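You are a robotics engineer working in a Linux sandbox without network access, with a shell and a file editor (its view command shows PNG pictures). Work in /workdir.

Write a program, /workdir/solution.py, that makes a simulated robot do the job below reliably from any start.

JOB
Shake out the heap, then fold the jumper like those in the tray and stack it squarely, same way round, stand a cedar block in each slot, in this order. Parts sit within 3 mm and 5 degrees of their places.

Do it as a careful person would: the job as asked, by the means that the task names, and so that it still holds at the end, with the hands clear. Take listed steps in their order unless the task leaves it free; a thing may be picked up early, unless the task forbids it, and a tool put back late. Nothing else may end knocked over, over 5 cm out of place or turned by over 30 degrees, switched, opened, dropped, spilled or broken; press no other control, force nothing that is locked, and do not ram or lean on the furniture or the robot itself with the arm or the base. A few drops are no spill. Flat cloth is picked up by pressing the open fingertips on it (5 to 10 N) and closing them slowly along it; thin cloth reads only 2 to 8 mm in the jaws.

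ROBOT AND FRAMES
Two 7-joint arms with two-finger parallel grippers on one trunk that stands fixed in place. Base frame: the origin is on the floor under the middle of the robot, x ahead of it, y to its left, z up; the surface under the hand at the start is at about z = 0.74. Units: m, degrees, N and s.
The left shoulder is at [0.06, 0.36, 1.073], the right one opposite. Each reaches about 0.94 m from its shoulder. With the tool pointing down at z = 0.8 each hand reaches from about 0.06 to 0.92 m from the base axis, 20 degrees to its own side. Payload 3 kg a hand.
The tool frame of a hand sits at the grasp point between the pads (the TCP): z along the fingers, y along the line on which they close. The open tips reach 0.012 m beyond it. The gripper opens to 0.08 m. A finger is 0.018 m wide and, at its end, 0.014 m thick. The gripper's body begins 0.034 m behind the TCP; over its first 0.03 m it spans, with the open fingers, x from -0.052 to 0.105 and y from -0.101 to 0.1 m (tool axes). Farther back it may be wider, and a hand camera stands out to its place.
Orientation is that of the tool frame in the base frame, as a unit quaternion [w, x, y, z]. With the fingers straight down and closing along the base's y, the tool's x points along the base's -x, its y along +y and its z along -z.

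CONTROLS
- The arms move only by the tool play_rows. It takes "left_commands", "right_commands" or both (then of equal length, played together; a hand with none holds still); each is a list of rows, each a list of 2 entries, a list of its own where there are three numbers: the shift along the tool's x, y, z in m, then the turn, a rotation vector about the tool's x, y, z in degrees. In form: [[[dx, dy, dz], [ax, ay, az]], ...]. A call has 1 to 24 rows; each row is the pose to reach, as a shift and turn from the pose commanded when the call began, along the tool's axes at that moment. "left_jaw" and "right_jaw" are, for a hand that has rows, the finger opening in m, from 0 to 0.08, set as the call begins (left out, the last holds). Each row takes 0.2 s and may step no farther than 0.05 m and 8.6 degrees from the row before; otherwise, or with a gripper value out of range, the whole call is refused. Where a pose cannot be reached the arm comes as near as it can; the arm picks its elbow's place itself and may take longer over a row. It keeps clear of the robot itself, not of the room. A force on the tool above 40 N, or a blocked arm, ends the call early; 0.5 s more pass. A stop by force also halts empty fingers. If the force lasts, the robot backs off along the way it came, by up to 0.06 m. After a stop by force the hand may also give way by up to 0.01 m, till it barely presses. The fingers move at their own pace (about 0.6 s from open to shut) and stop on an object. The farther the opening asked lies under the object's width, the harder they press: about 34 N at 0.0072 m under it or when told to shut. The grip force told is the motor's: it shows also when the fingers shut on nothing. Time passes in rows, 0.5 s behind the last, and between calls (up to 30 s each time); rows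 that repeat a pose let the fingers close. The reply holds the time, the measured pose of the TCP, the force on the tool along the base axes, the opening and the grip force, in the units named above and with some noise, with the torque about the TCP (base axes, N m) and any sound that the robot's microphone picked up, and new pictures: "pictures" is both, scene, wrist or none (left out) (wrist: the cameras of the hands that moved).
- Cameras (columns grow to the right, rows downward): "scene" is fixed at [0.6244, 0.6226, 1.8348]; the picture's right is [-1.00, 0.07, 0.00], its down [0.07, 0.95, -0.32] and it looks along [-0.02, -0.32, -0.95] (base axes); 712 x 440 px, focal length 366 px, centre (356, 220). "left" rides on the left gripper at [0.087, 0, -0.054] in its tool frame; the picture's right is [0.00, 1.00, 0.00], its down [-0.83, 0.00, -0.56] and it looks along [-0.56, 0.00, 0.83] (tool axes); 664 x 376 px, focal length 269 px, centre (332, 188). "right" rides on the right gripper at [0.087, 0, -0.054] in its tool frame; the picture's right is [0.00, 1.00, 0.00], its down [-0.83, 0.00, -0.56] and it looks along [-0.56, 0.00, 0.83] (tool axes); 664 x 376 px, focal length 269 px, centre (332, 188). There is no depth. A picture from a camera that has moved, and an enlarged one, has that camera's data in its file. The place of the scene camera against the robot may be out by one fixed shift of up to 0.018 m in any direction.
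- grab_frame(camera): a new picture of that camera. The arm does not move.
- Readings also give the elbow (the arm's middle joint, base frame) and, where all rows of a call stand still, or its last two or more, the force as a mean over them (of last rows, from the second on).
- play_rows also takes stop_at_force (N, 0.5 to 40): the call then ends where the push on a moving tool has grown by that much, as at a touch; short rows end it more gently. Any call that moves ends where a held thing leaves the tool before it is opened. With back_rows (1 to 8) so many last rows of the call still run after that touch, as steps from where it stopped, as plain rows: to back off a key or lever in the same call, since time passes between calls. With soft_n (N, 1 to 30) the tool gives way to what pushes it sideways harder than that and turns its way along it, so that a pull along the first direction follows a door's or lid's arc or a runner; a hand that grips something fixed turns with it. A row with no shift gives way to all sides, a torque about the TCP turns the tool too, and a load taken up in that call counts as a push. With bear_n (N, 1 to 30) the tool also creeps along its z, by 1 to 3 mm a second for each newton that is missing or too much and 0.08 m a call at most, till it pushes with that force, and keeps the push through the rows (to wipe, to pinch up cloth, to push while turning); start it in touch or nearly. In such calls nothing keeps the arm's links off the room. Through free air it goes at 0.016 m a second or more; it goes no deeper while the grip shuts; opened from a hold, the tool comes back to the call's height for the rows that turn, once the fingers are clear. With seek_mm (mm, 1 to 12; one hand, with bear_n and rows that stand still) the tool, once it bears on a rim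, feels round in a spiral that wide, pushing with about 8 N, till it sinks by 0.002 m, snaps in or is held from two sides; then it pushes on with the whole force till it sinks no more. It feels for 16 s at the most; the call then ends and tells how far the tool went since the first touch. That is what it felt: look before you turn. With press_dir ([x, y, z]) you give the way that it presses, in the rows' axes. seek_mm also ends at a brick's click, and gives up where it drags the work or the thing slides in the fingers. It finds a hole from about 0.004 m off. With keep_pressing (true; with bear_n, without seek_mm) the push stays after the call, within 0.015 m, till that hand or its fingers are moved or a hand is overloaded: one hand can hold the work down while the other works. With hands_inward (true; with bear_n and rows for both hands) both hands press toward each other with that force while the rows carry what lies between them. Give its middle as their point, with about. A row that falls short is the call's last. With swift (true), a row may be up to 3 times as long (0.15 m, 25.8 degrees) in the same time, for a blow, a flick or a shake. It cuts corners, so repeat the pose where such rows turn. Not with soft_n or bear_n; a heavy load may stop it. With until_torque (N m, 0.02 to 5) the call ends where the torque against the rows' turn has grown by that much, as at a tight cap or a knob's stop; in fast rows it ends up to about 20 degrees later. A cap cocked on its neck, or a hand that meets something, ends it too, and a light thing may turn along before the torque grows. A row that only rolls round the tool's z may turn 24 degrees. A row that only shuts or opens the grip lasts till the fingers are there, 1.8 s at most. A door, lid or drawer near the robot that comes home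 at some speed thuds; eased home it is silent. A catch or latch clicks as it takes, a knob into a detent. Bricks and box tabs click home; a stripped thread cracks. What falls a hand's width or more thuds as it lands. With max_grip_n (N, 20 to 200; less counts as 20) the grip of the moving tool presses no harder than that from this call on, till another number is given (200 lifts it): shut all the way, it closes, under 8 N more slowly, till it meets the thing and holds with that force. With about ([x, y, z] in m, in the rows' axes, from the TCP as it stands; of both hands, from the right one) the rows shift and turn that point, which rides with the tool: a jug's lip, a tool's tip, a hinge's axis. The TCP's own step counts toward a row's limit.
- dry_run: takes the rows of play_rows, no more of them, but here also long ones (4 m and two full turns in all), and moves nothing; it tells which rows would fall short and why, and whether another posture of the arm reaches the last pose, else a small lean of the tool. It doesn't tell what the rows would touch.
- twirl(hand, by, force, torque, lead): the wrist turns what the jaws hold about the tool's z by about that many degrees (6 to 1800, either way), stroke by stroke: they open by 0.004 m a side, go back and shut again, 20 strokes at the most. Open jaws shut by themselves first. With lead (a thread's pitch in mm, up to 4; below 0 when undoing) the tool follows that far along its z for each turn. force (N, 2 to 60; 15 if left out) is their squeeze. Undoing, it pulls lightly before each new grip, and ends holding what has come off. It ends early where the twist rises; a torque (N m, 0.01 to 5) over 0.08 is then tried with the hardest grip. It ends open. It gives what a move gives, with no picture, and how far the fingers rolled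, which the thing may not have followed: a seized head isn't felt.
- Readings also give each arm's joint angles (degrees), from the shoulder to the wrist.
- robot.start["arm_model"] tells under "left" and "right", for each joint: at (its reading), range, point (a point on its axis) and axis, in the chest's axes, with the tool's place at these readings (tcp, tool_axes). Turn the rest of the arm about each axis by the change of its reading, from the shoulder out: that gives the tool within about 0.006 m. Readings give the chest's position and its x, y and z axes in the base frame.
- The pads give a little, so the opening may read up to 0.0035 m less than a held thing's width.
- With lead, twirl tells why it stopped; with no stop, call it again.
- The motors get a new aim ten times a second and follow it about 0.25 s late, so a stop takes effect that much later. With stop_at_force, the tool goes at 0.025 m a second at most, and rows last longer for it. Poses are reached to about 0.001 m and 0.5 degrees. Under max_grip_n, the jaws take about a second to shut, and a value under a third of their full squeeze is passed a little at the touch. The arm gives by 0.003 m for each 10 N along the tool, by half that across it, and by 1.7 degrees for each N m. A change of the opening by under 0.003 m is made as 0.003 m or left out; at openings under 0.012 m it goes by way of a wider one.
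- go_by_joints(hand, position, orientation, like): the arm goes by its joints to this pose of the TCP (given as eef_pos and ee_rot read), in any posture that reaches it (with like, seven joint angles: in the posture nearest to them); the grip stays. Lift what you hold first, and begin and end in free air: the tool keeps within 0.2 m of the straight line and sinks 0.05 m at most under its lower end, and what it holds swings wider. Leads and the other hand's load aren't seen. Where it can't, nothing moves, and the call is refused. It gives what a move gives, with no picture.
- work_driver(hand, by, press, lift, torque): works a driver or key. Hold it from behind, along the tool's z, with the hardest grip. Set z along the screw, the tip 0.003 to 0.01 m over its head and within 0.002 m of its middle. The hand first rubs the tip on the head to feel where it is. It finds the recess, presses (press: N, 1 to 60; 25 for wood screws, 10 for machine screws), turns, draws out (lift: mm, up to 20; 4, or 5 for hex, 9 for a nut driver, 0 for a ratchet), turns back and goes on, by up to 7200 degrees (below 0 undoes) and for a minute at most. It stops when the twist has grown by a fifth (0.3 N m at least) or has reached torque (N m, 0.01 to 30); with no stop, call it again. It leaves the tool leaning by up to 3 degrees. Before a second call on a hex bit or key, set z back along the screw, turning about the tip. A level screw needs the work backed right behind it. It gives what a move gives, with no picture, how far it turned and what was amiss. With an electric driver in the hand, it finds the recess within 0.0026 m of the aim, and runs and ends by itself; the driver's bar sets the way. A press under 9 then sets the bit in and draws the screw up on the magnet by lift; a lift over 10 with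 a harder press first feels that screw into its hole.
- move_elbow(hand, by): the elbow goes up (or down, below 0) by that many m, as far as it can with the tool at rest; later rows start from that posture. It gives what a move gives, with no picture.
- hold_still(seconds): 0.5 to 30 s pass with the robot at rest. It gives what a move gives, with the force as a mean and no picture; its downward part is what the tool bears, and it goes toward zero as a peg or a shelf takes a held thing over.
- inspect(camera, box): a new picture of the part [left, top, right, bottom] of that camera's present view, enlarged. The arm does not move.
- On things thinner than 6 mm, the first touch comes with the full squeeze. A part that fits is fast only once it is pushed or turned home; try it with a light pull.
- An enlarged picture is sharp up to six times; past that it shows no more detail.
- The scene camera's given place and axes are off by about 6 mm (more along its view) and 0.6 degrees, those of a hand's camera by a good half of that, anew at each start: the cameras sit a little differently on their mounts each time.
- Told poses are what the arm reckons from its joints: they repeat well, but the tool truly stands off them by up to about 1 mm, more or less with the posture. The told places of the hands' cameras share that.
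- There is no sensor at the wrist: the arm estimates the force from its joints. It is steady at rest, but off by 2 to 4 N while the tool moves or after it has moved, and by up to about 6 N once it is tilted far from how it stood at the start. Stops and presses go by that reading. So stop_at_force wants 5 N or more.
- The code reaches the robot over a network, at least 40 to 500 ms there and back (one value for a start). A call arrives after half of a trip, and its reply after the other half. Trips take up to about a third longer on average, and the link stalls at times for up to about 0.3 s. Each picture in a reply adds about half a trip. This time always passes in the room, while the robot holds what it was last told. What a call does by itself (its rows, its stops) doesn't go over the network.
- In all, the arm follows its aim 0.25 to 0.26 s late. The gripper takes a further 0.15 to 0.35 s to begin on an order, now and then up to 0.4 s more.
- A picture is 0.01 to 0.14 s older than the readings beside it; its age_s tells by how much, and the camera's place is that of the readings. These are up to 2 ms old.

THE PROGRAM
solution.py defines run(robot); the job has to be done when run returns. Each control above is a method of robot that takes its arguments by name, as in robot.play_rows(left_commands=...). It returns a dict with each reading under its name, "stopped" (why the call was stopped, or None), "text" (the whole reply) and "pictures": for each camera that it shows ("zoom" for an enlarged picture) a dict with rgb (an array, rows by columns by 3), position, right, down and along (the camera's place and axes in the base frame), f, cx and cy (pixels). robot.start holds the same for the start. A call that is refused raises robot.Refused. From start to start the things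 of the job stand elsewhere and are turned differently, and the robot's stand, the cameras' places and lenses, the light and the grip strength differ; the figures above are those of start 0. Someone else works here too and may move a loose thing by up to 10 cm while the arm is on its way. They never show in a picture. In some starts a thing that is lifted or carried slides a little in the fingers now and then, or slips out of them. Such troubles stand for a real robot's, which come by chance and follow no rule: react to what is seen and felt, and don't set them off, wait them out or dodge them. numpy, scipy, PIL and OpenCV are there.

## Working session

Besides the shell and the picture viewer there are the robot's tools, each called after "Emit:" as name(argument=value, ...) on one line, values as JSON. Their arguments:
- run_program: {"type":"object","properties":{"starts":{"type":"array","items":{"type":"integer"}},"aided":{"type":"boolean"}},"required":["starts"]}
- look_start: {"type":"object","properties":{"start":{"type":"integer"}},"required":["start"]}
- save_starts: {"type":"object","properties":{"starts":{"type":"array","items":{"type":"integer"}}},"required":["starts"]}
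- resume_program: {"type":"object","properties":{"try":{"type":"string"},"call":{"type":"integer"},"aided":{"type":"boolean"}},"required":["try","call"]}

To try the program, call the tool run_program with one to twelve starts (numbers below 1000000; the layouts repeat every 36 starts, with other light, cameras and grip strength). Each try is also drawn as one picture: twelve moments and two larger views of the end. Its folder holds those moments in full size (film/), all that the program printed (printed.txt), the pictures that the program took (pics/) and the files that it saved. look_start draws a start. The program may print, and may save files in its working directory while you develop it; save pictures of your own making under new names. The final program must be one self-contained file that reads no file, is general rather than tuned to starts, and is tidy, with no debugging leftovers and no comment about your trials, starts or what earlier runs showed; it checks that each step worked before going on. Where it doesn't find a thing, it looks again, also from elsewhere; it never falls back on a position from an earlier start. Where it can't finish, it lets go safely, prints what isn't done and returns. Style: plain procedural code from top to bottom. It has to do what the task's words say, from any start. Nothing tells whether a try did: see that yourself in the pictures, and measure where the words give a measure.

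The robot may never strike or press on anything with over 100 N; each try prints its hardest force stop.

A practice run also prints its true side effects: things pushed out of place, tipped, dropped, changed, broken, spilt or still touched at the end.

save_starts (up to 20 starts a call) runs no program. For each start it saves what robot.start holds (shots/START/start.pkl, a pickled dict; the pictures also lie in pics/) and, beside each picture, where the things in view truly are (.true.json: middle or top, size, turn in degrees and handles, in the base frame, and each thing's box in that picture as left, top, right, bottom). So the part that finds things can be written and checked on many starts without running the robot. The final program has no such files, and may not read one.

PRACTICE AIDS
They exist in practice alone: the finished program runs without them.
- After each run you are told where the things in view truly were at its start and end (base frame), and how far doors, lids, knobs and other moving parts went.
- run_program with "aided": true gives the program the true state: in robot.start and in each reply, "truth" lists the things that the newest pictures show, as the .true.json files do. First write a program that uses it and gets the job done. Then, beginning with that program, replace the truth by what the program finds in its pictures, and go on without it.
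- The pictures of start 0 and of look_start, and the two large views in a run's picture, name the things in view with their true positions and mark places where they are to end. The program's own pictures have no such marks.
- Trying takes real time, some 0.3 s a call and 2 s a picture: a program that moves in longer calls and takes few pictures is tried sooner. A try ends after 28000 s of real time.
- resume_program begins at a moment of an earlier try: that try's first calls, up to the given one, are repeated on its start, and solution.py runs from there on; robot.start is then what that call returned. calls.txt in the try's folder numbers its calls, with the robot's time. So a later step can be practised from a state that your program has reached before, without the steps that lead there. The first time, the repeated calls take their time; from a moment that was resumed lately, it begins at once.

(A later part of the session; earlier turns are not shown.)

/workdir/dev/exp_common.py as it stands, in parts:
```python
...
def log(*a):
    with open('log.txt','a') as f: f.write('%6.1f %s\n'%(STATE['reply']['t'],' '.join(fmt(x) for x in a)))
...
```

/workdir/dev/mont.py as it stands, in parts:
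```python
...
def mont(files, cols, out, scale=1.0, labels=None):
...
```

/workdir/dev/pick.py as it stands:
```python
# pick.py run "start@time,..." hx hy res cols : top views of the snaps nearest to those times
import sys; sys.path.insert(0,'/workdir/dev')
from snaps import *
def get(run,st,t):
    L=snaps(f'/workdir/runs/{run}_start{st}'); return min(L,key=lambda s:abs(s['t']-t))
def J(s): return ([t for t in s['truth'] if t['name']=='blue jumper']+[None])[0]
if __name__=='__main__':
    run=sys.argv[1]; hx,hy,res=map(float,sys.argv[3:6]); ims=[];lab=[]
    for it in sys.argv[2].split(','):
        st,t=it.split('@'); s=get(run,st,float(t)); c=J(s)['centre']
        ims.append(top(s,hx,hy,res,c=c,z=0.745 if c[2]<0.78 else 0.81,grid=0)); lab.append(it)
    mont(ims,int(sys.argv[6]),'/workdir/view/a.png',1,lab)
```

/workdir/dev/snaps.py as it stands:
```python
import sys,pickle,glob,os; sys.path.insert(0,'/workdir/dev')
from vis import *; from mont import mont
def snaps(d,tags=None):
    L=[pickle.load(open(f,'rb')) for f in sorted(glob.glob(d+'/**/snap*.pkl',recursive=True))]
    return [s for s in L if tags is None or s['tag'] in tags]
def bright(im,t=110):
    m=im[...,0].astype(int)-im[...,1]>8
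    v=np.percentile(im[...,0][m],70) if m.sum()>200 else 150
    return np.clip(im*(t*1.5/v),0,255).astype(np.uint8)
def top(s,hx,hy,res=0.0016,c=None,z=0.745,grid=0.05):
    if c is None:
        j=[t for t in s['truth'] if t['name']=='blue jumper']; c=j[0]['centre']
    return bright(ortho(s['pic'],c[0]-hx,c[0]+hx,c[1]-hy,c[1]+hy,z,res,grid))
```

View /workdir/view/a.png

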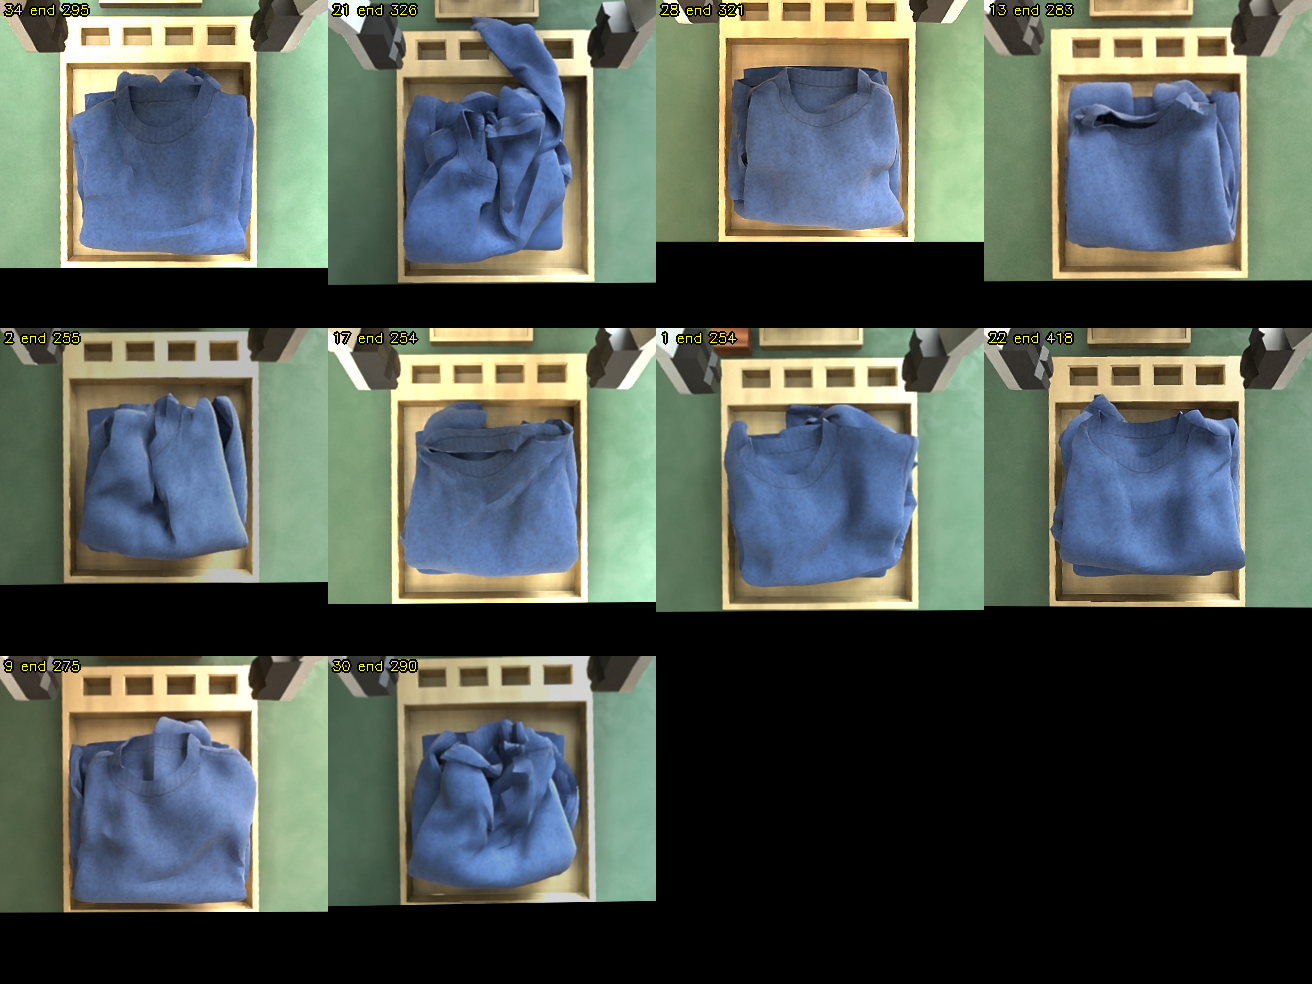

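```bash
cd /workdir && cat tmp/t10.py; python3 tmp/t10.py 014 28,34,9,1 9
```

```text
import sys; sys.path.insert(0,'/workdir/dev')
from pick import *
import re
run=sys.argv[1]; cols=int(sys.argv[3]); ims=[];lab=[]
for st in sys.argv[2].split(','):
    L=snaps(f'/workdir/runs/{run}_start{st}')
    k=max(i for i,s in enumerate(L) if s['tag']=='shake_out')
    S=[L[k-1]]+[s for s in L[k+1:] if s['tag']=='see_jumper']
    c=np.array(J(S[0])['centre']); 
    S=S[:cols]
    for s in S:
        ims.append(top(s,0.23,0.2,0.0018,c=c,z=0.745,grid=0)); lab.append(f"{st} {s['t']:.0f}")
    for _ in range(cols-len(S)): ims.append(np.zeros((10,10,3),np.uint8)); lab.append('')
mont(ims,cols,'/workdir/view/a.png',1,lab)
```

View /workdir/view/a.png

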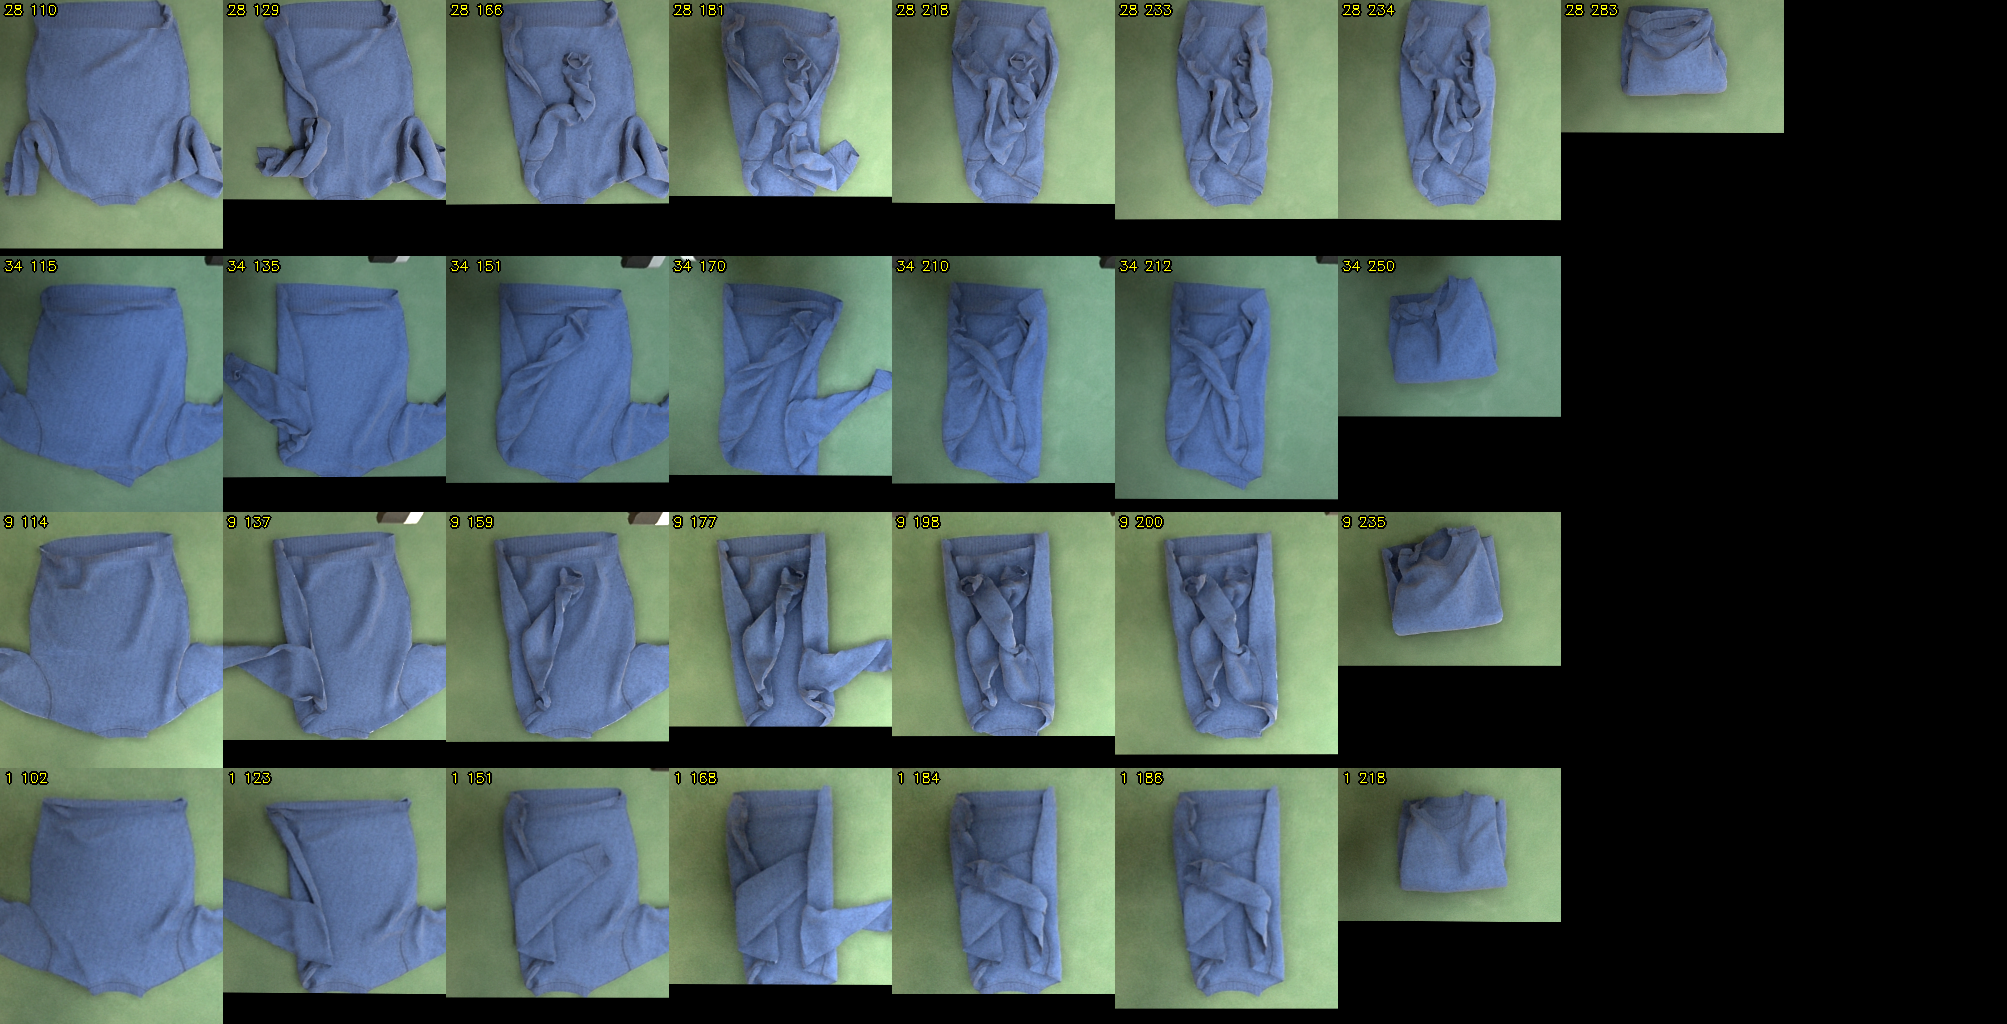

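```bash
cd /workdir && ls runs | cut -d_ -f1 | uniq -c | tr '\n' ' '; echo; for r in 007 008 010 011 012 013; do d=$(ls -d runs/${r}_* | head -1); echo == $d; grep -n -i "cuff" $d/solution.py | grep -i -E "placed|VAR|carry" | cut -c1-220; done; for s in 28 34 9 1; do echo $s; grep -A3 " pack " runs/014_start$s/log.txt | cut -c1-150; done; for s in 21 34 13 17 1 30; do echo 013 $s; grep -A3 " pack " runs/013_start$s/log.txt | cut -c1-150; done
```

```text
      1 003       1 004       4 005      12 006       4 007       6 008       5 009      10 010      12 011      12 012      12 013      12 014 
== runs/007_start18
== runs/008_start12
== runs/010_start0
== runs/011_start0
883:    carry(["left", "right"], cuff, across(heading(place[2])), ends, 0.12, 0.012)
== runs/012_start0
953:        attempt(carry, cuff, way if turn else outward, placed(place, (0.29, -side * 0.045)), 0.12, side * turn)
== runs/013_start0
963:        attempt(carry, cuff, way if turn else outward, placed(place, (0.29, -side * 0.045)), 0.12, side * turn)
28
 282.6 pack [0.7323, 0.0378, -0.0] [0.16, 0.19] 0.9001 [{name: blue jumper, centre: [0.7080, 0.0350, 0.7600], corners: [[0.6550, 0.1240, 0.7540], [0.6
 295.7 pinch {left: [0.0002, -0.0047, 0.0078], right: [0.002, 0.0051, 0.0091]} [0.0073, 0.0101]
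 319.1 overhang [-0.012, 0.002, 0.004, 0.002] [{name: blue jumper, centre: [0.3290, -0.4130, 0.8160], corners: [[0.2780, -0.3190, 0.8120], [0.2680, -0
34
 250.4 pack [0.692, 0.3015, 5.3558] [0.1861, 0.1933] 0.8652 [{name: blue jumper, centre: [0.6690, 0.2970, 0.7570], corners: [[0.5990, 0.3790, 0.7520],
 268.7 pinch {left: [0.0005, -0.0028, 0.0095], right: [0.0027, 0.0053, 0.0083]} [0.0076, 0.0079]
 293.3 overhang [0.014, 0.0, 0.008, 0.014] [{name: blue jumper, centre: [0.4050, -0.1660, 0.8090], corners: [[0.3220, -0.0760, 0.8120], [0.3140, -0.25
9
 234.7 pack [0.752, 0.1537, 8.1301] [0.1811, 0.2006] 0.9206 [{name: blue jumper, centre: [0.7320, 0.1520, 0.7570], corners: [[0.6650, 0.2390, 0.7490],
 247.9 pinch {left: [0.0006, -0.0043, 0.0094], right: [-0.0002, 0.0042, 0.0084]} [0.0078, 0.007]
 273.8 overhang [0.012, 0.0059, 0.006, 0.012] [{name: blue jumper, centre: [0.3980, -0.3640, 0.8100], corners: [[0.3120, -0.4530, 0.8090], [0.4640, -0
1
 218.4 pack [0.7247, 0.1089, -0.0] [0.176, 0.194] 0.9322 [{name: blue jumper, centre: [0.7000, 0.1090, 0.7580], corners: [[0.6490, 0.2010, 0.7510], [0
 229.9 pinch {left: [0.0007, -0.0024, 0.0158], right: [-0.0012, 0.0019, 0.0166]} [0.0055, 0.0031]
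 252.5 overhang [0.02, 0.008, -0.004, 0.018] [{name: blue jumper, centre: [0.4700, -0.4100, 0.8090], corners: [[0.3730, -0.3280, 0.8090], [0.3920, -0.
013 21
 320.5 pack [0.676, -0.1183, -1.3322] [0.1758, 0.1846] 0.9321 [{name: blue jumper, centre: [0.6570, -0.1180, 0.7570], corners: [[0.5890, -0.2020, 0.75
 335.2 pinch {left: [0.0002, -0.0052, 0.0088], right: [0.0008, 0.0034, 0.0125]} [0.0075, 0.009]
 360.2 overhang [-0.0099, -0.0042, 0.0081, 0.0022] [{name: blue jumper, centre: [0.3360, -0.4100, 0.8140], corners: [[0.2660, -0.3200, 0.8070], [0.261
 366.2 real 2511
013 34
 249.0 pack [0.6387, 0.2775, -7.9072] [0.1766, 0.1924] 0.9040 [{name: blue jumper, centre: [0.6240, 0.2790, 0.7580], corners: [[0.5500, 0.2160, 0.7570
 265.3 pinch {left: [0.0005, -0.0034, 0.0069], right: [0.0016, 0.0048, 0.0092]} [0.0065, 0.0067]
 289.6 overhang [0.018, 0.008, 0.004, 0.008] [{name: blue jumper, centre: [0.4140, -0.1590, 0.8080], corners: [[0.3240, -0.0770, 0.8100], [0.3220, -0.
 295.2 real 2380
013 13
 310.2 pack [0.715, 0.1482, 3.3665] [0.1835, 0.1807] 0.9204 [{name: blue jumper, centre: [0.6970, 0.1460, 0.7580], corners: [[0.6270, 0.2260, 0.7600],
 325.2 pinch {left: [-0.0006, -0.0038, 0.0083], right: [-0.0006, 0.0035, 0.0135]} [0.0057, 0.0049]
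 349.9 overhang [0.002, 0.01, 0.004, 0.012] [{name: blue jumper, centre: [0.5000, -0.3640, 0.8140], corners: [[0.4120, -0.2800, 0.8170], [0.4340, -0.4
 355.6 real 2626
013 17
 222.3 pack [0.6661, 0.17, -8.427] [0.1862, 0.193] 0.9464 [{name: blue jumper, centre: [0.6530, 0.1680, 0.7550], corners: [[0.5730, 0.0960, 0.7580], [
 237.9 pinch {left: [0.0008, -0.0045, 0.0088], right: [0.0017, 0.0042, 0.0084]} [0.008, 0.008]
 262.5 overhang [0.006, -0.002, 0.006, 0.01] [{name: blue jumper, centre: [0.4470, -0.3140, 0.8130], corners: [[0.3640, -0.2360, 0.8120], [0.3680, -0.
 267.8 real 2293
013 1
 244.3 pack [0.6892, 0.0978, -0.0] [0.184, 0.19] 0.9468 [{name: blue jumper, centre: [0.6730, 0.1040, 0.7560], corners: [[0.6050, 0.1840, 0.7620], [0.
 258.3 pinch {left: [0.0003, -0.0034, 0.01], right: [0.0005, 0.0053, 0.0089]} [0.008, 0.0055]
 282.7 overhang [0.008, 0.006, 0.008, 0.008] [{name: blue jumper, centre: [0.4440, -0.4020, 0.8130], corners: [[0.3620, -0.3200, 0.8210], [0.3790, -0.
 287.8 real 2312
013 30
 263.0 pack [0.7297, -0.0391, 0.0] [0.172, 0.18] 0.9084 [{name: blue jumper, centre: [0.7060, -0.0400, 0.7570], corners: [[0.6420, 0.0480, 0.7510], [0
 276.0 pinch {left: [-0.0, -0.0042, 0.0102], right: [0.0021, 0.0036, 0.0117]} [0.0074, 0.0106]
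 298.6 overhang [-0.0028, -0.0006, 0.0058, 0.0061] [{name: blue jumper, centre: [0.3820, -0.4130, 0.8140], corners: [[0.3130, -0.3270, 0.8150], [0.316
 303.7 real 2344
```

```bash
cd /workdir && python3 tmp/t10.py 013 21,34,13,17,1,30 9
```

```text
(no output)
```

View /workdir/view/a.png

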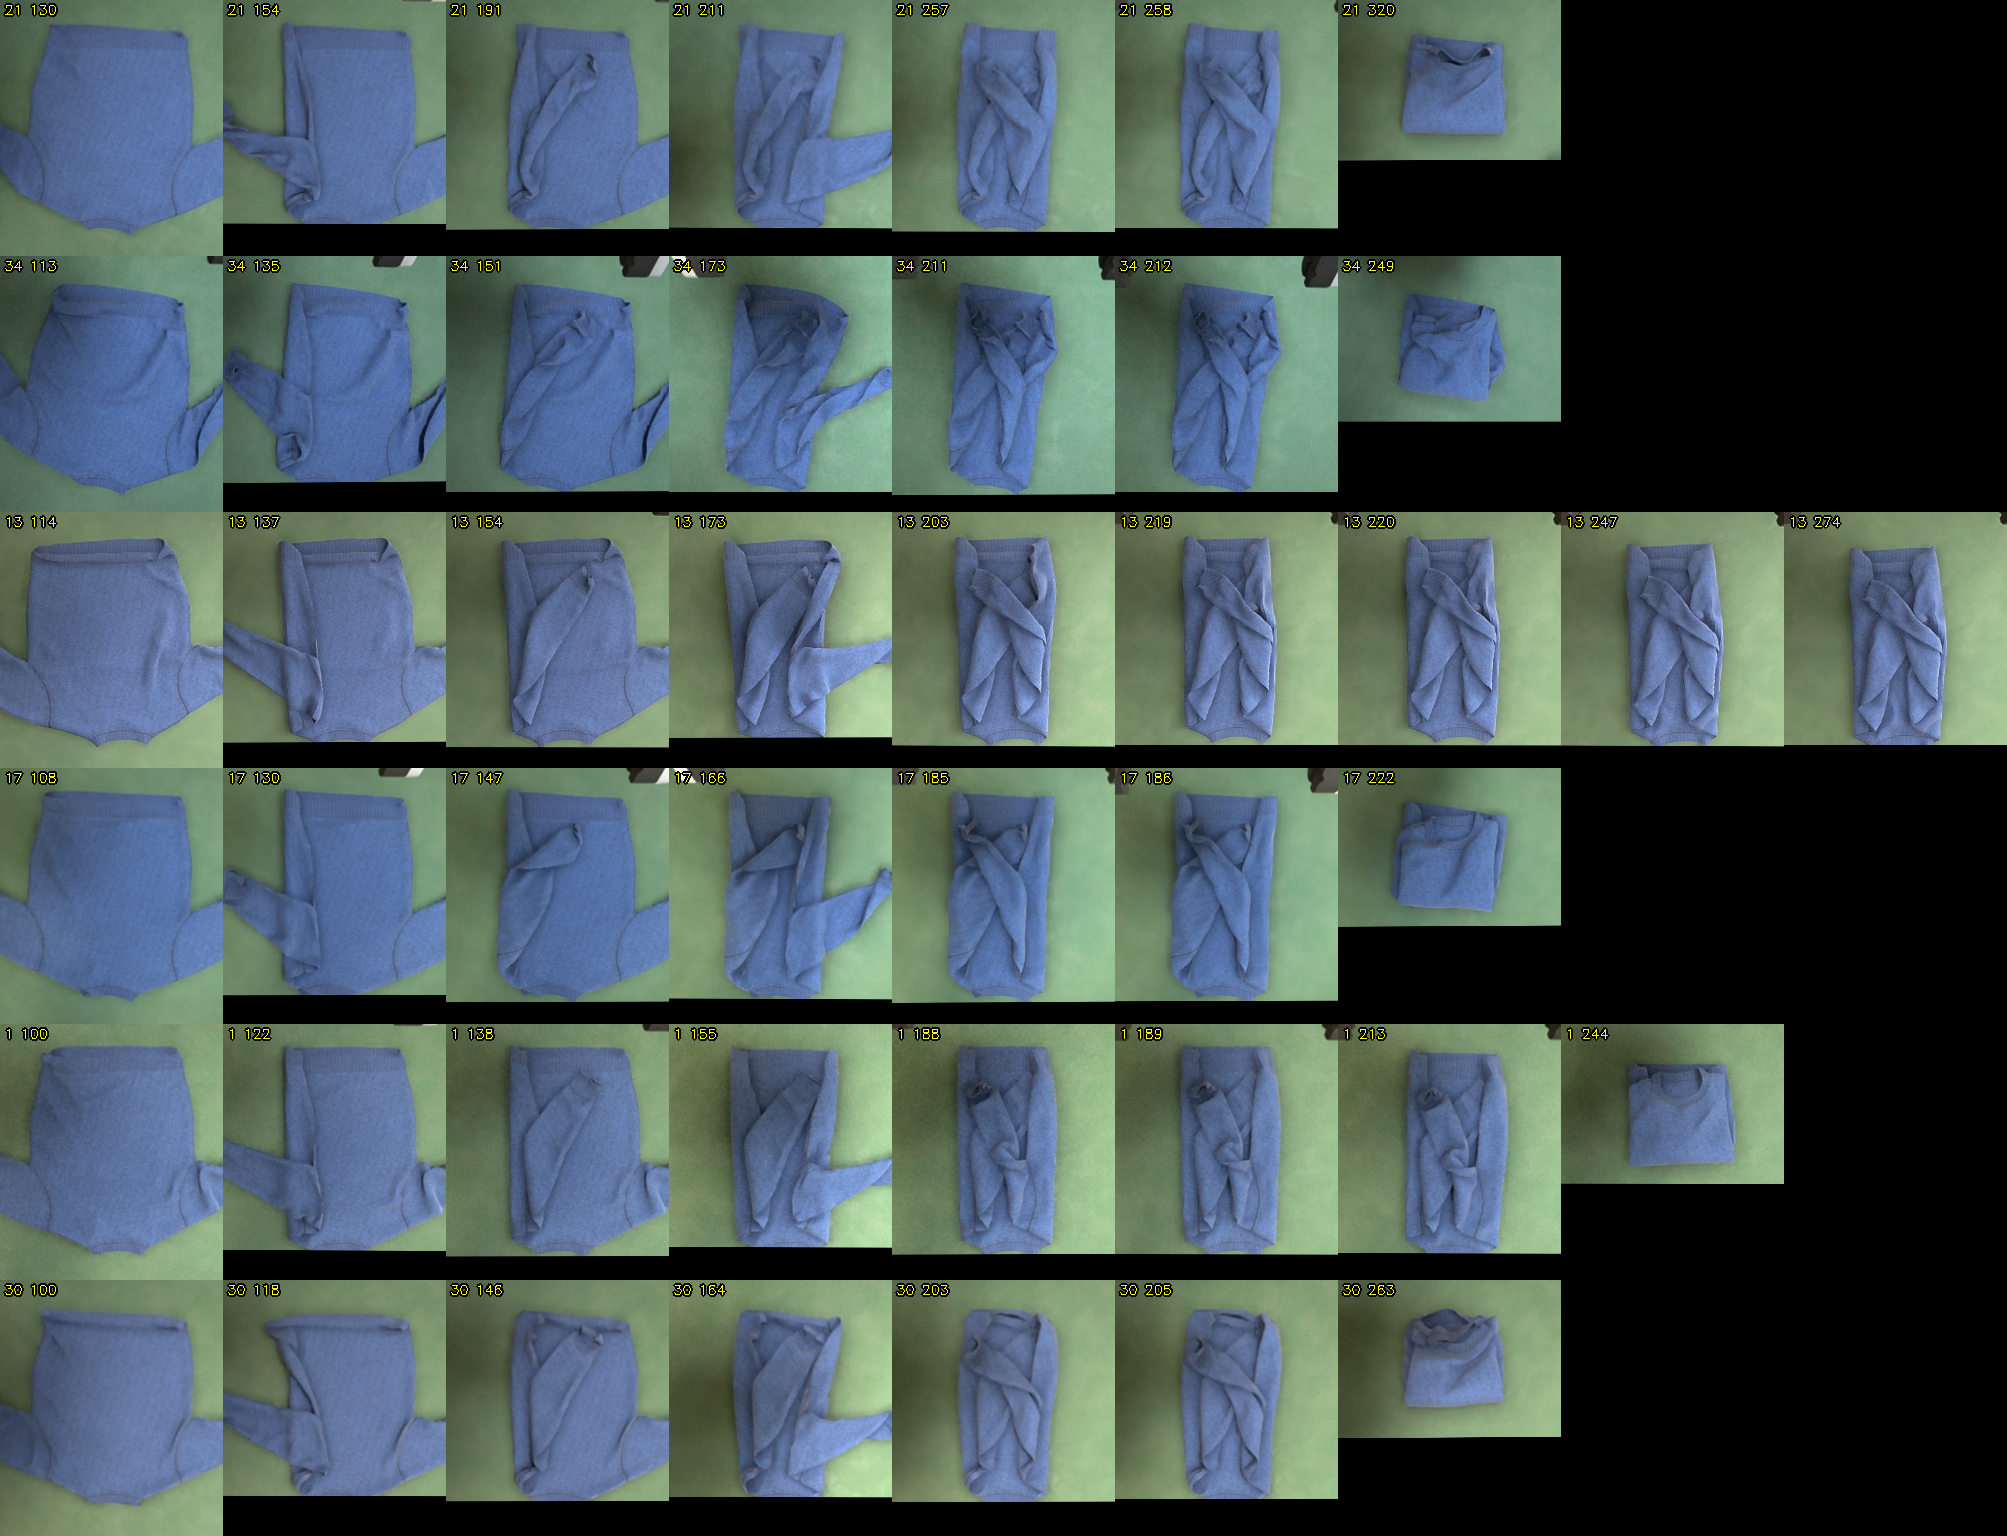

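```bash
cd /workdir && for s in 0 34 21 28 13 2 17 1 15 22 9 30; do echo "== $s $(grep -o 'pinch: [^]]*]' runs/014_start$s/log.txt | head -1)"; grep -E "missed|trouble|attempt|twisted| flat |seam" runs/014_start$s/log.txt | sed 's/\[{name.*//' | cut -c1-130; grep -A1 " strip " runs/014_start$s/log.txt | grep pinch; done; tail -4 runs/014_start0/trace.txt | cut -c1-330; tail -4 runs/014_start15/trace.txt | cut -c1-330; grep STOP runs/014_start{13,2}/trace.txt | cut -c1-420
```

```text
== 0 pinch: [0.0080, 4]
  85.2 twisted True
 115.5 flat [0.4384, 0.3464, -1.522] [0.027, -0.011] 1.0835 [0.0035, 0.0024] [0.0039, 0.0042] 
 117.8 seam [-0.0002, [-0.007, -0.008]]
 230.4 pinch {left: [0.0009, -0.0026, 0.001], right: [0.0019, 0.0035, 0.002]} [0.0015, 0.0067]
== 34 pinch: [0.0140, 4]
  85.7 twisted 0
 115.1 flat [0.4279, 0.2941, 0.7635] [0.026, -0.017] 4.8577 [0.0032, 0.0019] [0.0028, 0.0024] 
 117.7 seam [-0.0013, [-0.01, 0.01]]
 228.6 pinch {left: [0.0009, -0.0032, 0.0031], right: [0.0018, 0.0046, 0.0036]} [0.004, 0.0031]
== 21 pinch: [0.0080, 7]
  89.5 twisted True
 120.9 flat [0.4314, -0.0954, -2.2807] [0.013, -0.007] 2.1765 [0.0021, 0.0013] [0.0012, 0.0012] 
 123.7 seam [-0.0002, [0.019, 0.005]]
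 226.3 attempt carry no cloth is between the pads
 256.6 pinch {left: [0.0015, -0.0029, 0.0033], right: [0.0015, 0.003, 0.0037]} [0.0032, 0.0029]
== 28 pinch: [0.0140, 7]
  79.3 twisted True
 109.7 flat [0.4622, 0.0432, 0.8936] [0.034, -0.015] 3.4205 [0.007, 0.006] [0.0027, 0.0022] 
 112.1 seam [-0.0030, [0.001, 0.004]]
 249.3 pinch {left: [0.0014, -0.0037, 0.0014], right: [0.003, 0.0032, 0.0021]} [0.0039, 0.0034]
== 13 pinch: [0.0080, 4]
  86.8 twisted 0
 116.0 flat [0.5047, 0.1178, 6.5544] [0.027, -0.035] 6.9756 [0.0015, 0.003] [0.0018, 0.0013] 
 118.7 seam [-0.0012, [0.006, 0.009]]
 252.3 pinch {left: [0.0022, -0.0031, 0.0019], right: [0.0029, 0.0033, 0.0027]} [0.0016, 0.0027]
== 2 pinch: [0.0140, 4]
  75.1 twisted True
 104.3 flat [0.4301, 0.1129, -2.6036] [0.018, 0.0] 0.7457 [0.005, 0.0011] [0.0017, 0.002] 
 106.6 seam [-0.0042, [-0.02, 0.014]]
 200.5 pinch {left: [0.0005, -0.0035, 0.0025], right: [0.0019, 0.004, 0.0036]} [0.0022, 0.0071]
== 17 pinch: [0.0080, 7]
  79.5 twisted True
 111.0 flat [0.4525, 0.1306, 8.7956] [0.017, -0.025] 7.3996 [0.0026, 0.0015] [0.0013, 0.0019] 
 113.5 seam [0.0028, [-0.02, -0.016]]
 225.3 pinch {left: [0.0026, -0.0039, 0.0026], right: [0.0013, 0.0036, 0.0034]} [0.0034, 0.0036]
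== 1 pinch: [0.0080, 7]
  76.6 twisted 0
 102.0 flat [0.4577, 0.0969, 3.4109] [0.018, -0.022] 4.1641 [0.0013, 0.002] [0.0028, 0.0022] 
 104.3 seam [-0.0018, [-0.004, -0.02]]
 198.2 pinch {left: [0.0019, -0.0031, 0.0023], right: [0.0013, 0.0032, 0.0042]} [0.0017, 0.0015]
== 15 pinch: [0.0140, 7]
  81.0 twisted 0
 111.8 flat [0.4526, 0.1475, 4.8444] [0.019, -0.022] 4.3214 [0.0013, 0.0024] [0.0015, 0.0019] 
 114.2 seam [-0.0027, [0.009, 0.005]]
 200.3 pinch {left: [0.0022, -0.0033, 0.0024], right: [0.0025, 0.0034, 0.0036]} [0.0031, 0.0025]
== 22 pinch: [0.0140, 4]
  83.9 trouble the hem does not lie straight
 156.2 trouble the hem does not lie straight
 231.8 twisted True
 264.1 flat [0.3692, 0.149, 0.9609] [0.007, -0.016] 1.1715 [0.0047, 0.0024] [0.0102, 0.0099] 
 266.8 seam [-0.0049, [-0.009, 0.006]]
 388.7 pinch {left: [0.0009, -0.0037, 0.0028], right: [0.0013, 0.0039, 0.0039]} [0.0029, 0.0036]
== 9 pinch: [0.0080, 4]
  82.4 twisted 0
 114.5 flat [0.4748, 0.1231, 6.4322] [0.013, -0.024] 6.0391 [0.0009, 0.0031] [0.0022, 0.0027] 
 116.9 seam [-0.0027, [0.011, 0.017]]
 214.2 pinch {left: [0.0019, -0.0028, 0.0022], right: [0.0019, 0.0029, 0.0033]} [0.0035, 0.0035]
== 30 pinch: [0.0140, 7]
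  80.7 twisted True
 115.7 flat [0.4811, -0.0287, 0.2067] [0.034, -0.009] 2.0273 [0.0043, 0.0057] [0.0027, 0.0038] 
 118.0 seam [-0.0022, [0.011, 0.001]]
 229.4 pinch {left: [0.0011, -0.0033, 0.0034], right: [0.0023, 0.0043, 0.0028]} [0.007, 0.0038]
118  277.0 move<single<insist n17 {} | l [0.464, -0.059, 0.939, -90, 0, 0] F[-1.7, -0.9, 1.2] w0.0069 q[-20, 42, 73, 116, -48, 60, -13]  SHORT ['left hand out of reach, approached as far as the arm can: row 7 (row 7: the arm would meet the other arm; short by 0.003 m and 0.0 degrees)']
119  277.8 move<single<insist n10 {} | l [0.464, -0.059, 0.94, -90, 0, 0] F[-2.0, -1.0, 1.3] w0.0069 q[-20, 42, 73, 116, -48, 60, -13]  SHORT ['left hand out of reach, approached as far as the arm can: row 1 (row 1: the arm would meet the other arm; short by 0.019 m and 0.0 degrees)']
120  278.6 move<single<insist n10 {} | l [0.464, -0.059, 0.94, -90, 0, 0] F[-2.0, -1.0, 1.4] w0.0069 q[-20, 42, 73, 116, -48, 60, -13]  SHORT ['left hand out of reach, approached as far as the arm can: row 1 (row 1: the arm would meet the other arm; short by 0.019 m and 0.0 degrees)']
121  279.4 move<single<insist n10 {} | l [0.464, -0.059, 0.94, -90, 0, 0] F[-2.1, -0.9, 1.3] w0.0069 q[-20, 42, 73, 116, -48, 60, -13]  SHORT ['left hand out of reach, approached as far as the arm can: row 1 (row 1: the arm would meet the other arm; short by 0.019 m and 0.0 degrees)']
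 98  238.6 move<single<insist n22 {} | l [0.526, -0.235, 1.032, -90, 0, 0] F[-1.9, 1.2, -2.3] w0.0098 q[18, 64, 73, 57, -59, 91, -17]  SHORT ['left hand out of reach, approached as far as the arm can: row 18 (row 18: the arm would meet the other arm; short by 0.029 m and 0.0 degrees)']
 99  239.4 move<single<insist n5 {} | l [0.526, -0.235, 1.032, -89, 0, 0] F[-1.9, 1.2, -2.3] w0.0098 q[18, 64, 73, 57, -59, 91, -17]  SHORT ['left hand out of reach, approached as far as the arm can: row 1 (row 1: the arm would meet the other arm; short by 0.029 m and 1.0 degrees)']
100  240.3 move<single<insist n5 {} | l [0.526, -0.235, 1.032, -89, 0, 0] F[-1.9, 1.2, -2.3] w0.0098 q[18, 64, 73, 57, -59, 91, -17]  SHORT ['left hand out of reach, approached as far as the arm can: row 1 (row 1: the arm would meet the other arm; short by 0.029 m and 1.0 degrees)']
101  241.1 move<single<insist n5 {} | l [0.526, -0.235, 1.032, -89, 0, 0] F[-1.9, 1.2, -2.3] w0.0098 q[18, 64, 73, 57, -59, 91, -17]  SHORT ['left hand out of reach, approached as far as the arm can: row 1 (row 1: the arm would meet the other arm; short by 0.029 m and 1.0 degrees)']
runs/014_start13/trace.txt: 13   32.0 set_jaws<pinch<take_end n3 {'bear_n': 2, 'left_jaw': 0.0} | l [0.764, 0.326, 0.752, 68, 0, 0] F[0.5, 0.5, -0.8] w0.0262 q[3, 54, 0, 85, 1, 41, 70] STOP stopped in row 1 (left hand): the force on the tool passed its limit at 40 N (the readings are from after the  
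runs/014_start2/trace.txt: 13   27.2 set_jaws<pinch<take_end n3 {'bear_n': 2, 'left_jaw': 0.0} | l [0.77, 0.217, 0.752, 83, 0, 0] F[-1.3, 0.3, 0.9] w0.0099 q[12, 57, -1, 79, 1, 44, 94] STOP stopped in row 1 (left hand): the force on the tool passed its limit at 40 N (the readings are from after the  
```

```bash
cd /workdir && python3 tmp/t10.py 014 0,21,13,2,17,15,22,30 9
```

```text
(no output)
```

View /workdir/view/a.png

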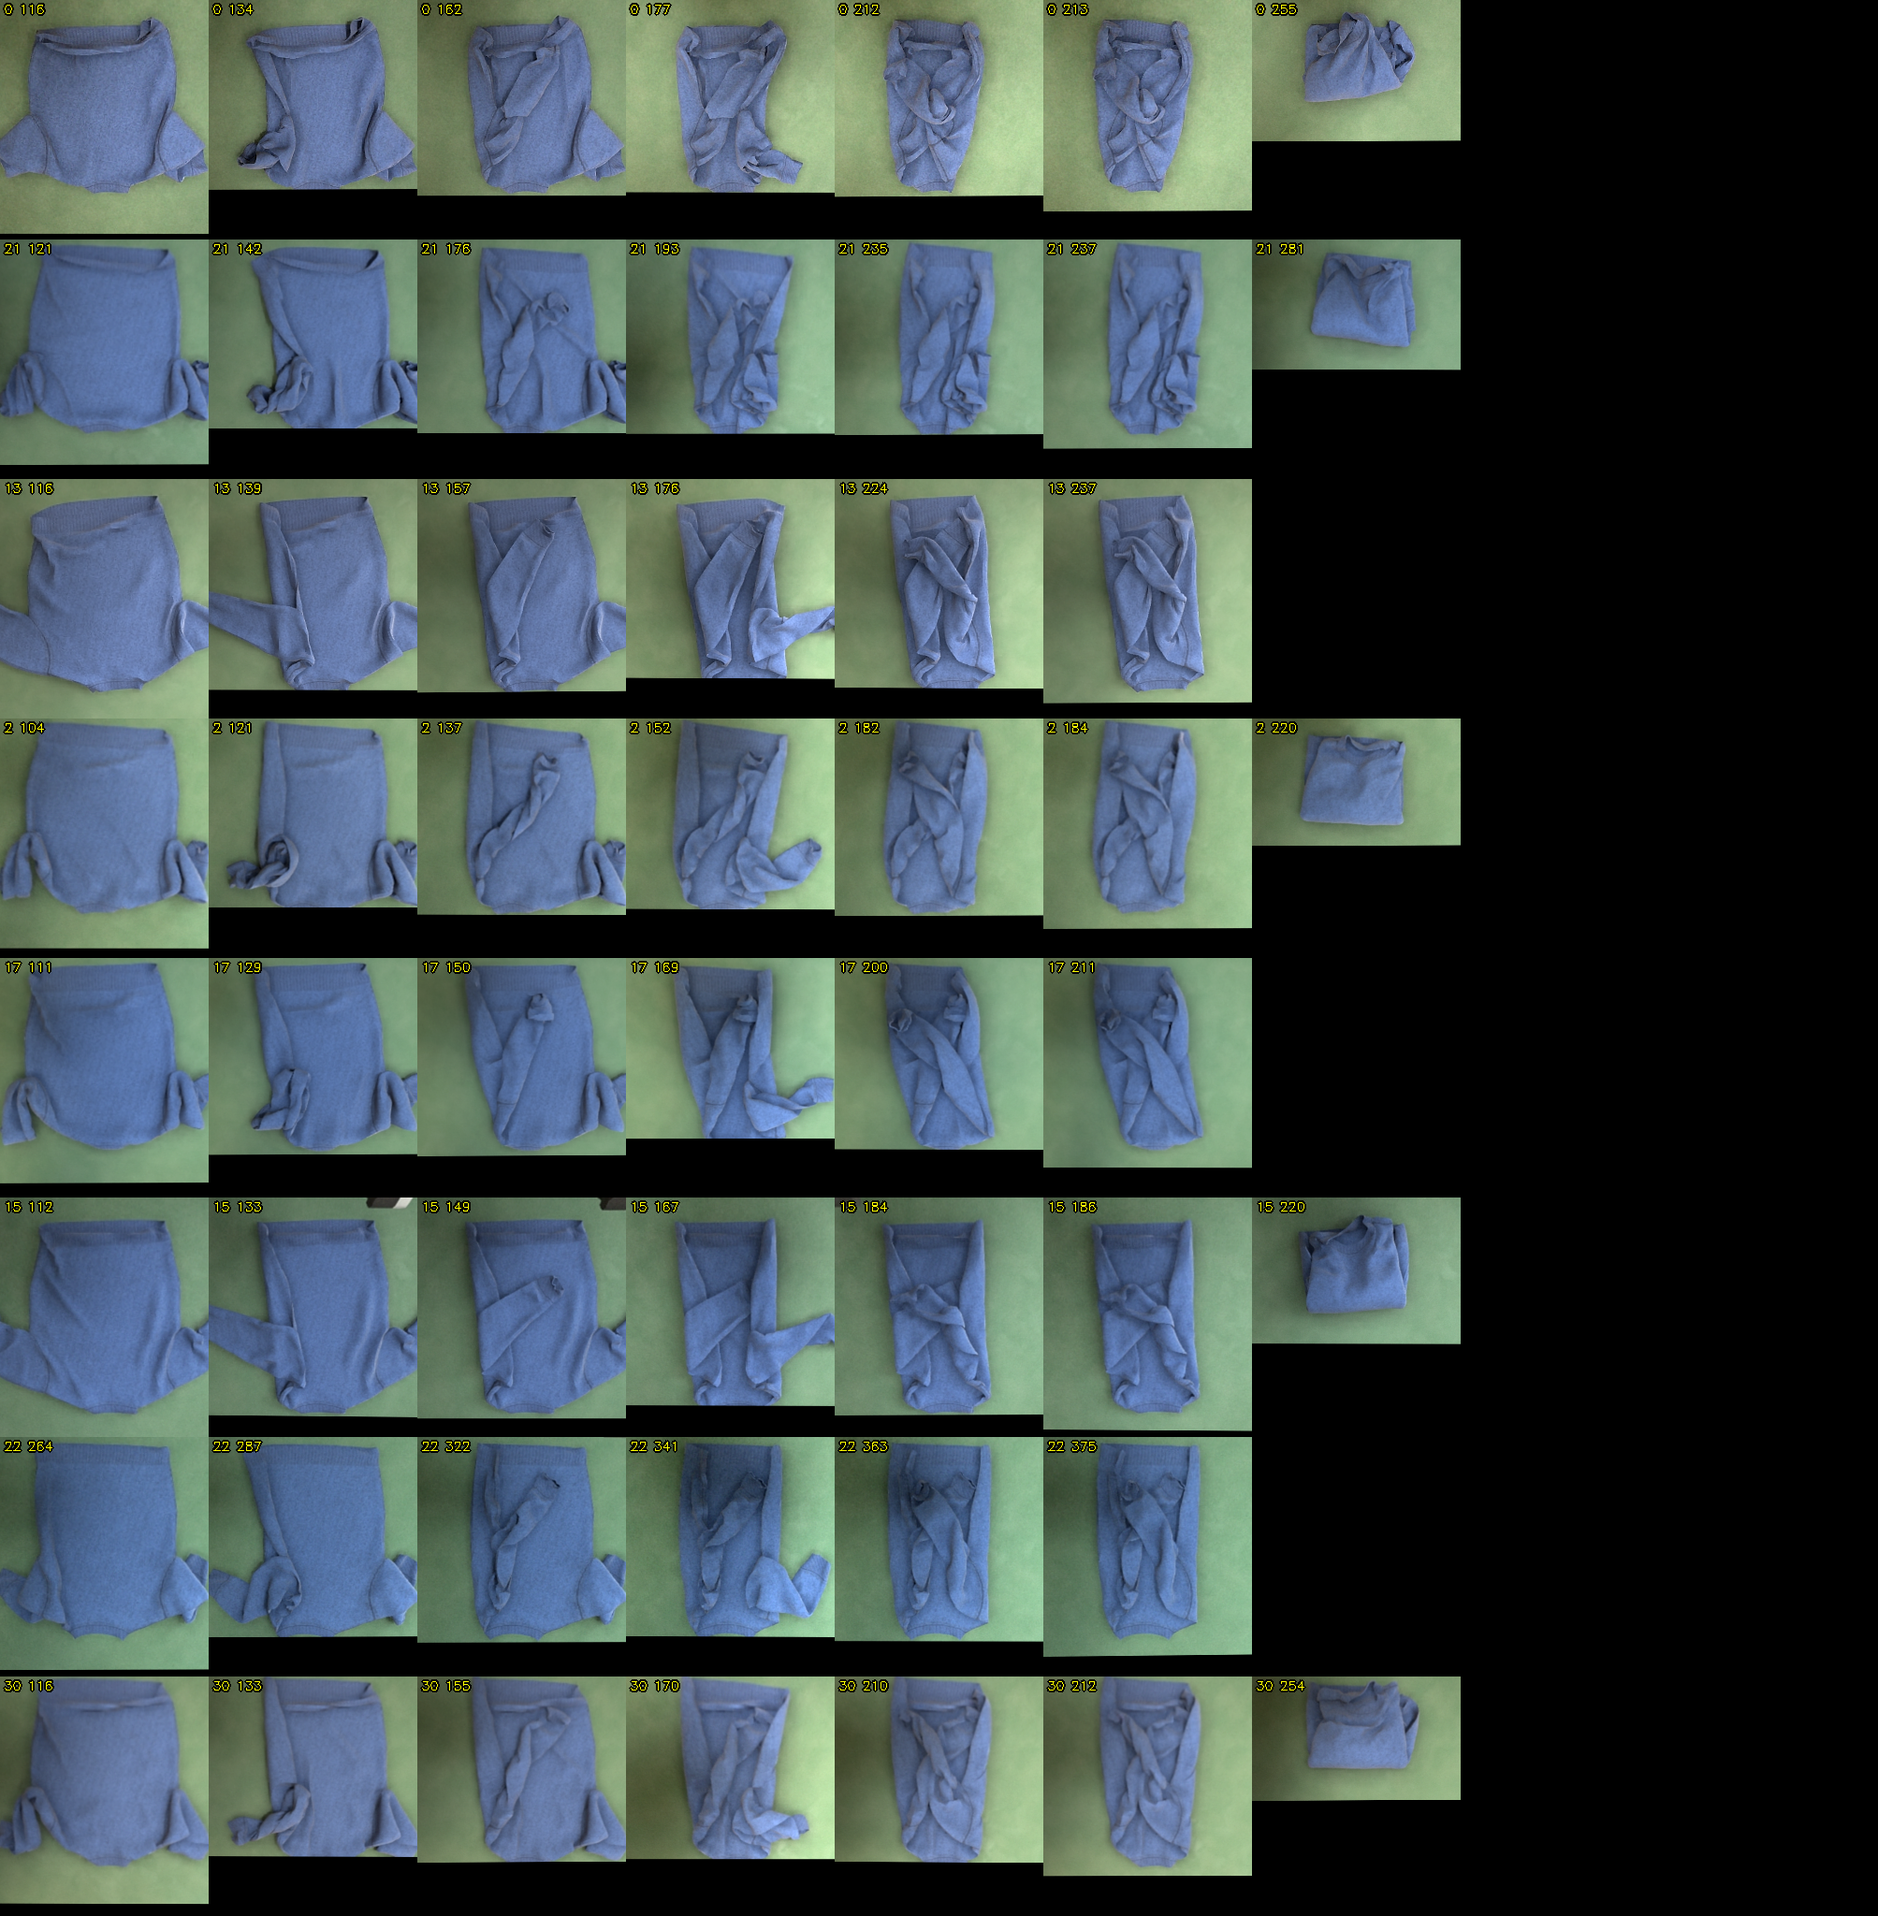

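```bash
cd /workdir && cat > tmp/t15.py <<'E'
import sys; sys.path.insert(0,'/workdir/dev')
from pick import *
import re
ims=[];lab=[]
for run,sts in [a.split(':') for a in sys.argv[2:]]:
  for st in sts.split(','):
    d=f'/workdir/runs/{run}_start{st}'; L=snaps(d); log=open(d+'/log.txt').read().split('\n')
    for k,l in enumerate(log):
        if ' hem [' in l:
            t=float(l.split()[0]); i=int(np.argmin([abs(s['t']-t) for s in L])); s=L[i]
            c=np.array(eval(re.search(r'hem (\[.*?\])',l).group(1)))
            c=np.array([c[0]+0.16,c[1],0.75])
            ims.append(top(s,0.22,0.36,0.0022,c=c,z=0.745,grid=0)); lab.append(f"{run} {st} {s['t']:.0f} {log[k+1][7:22]}")
mont(ims,int(sys.argv[1]),'/workdir/view/a.png',1,lab)
E
python3 tmp/t15.py 5 014:0,34,21,28,13,2,17,1,15,22,9,30 013:21,34,13,17,1,30,0,28,2,15,9
```

```text
(no output)
```

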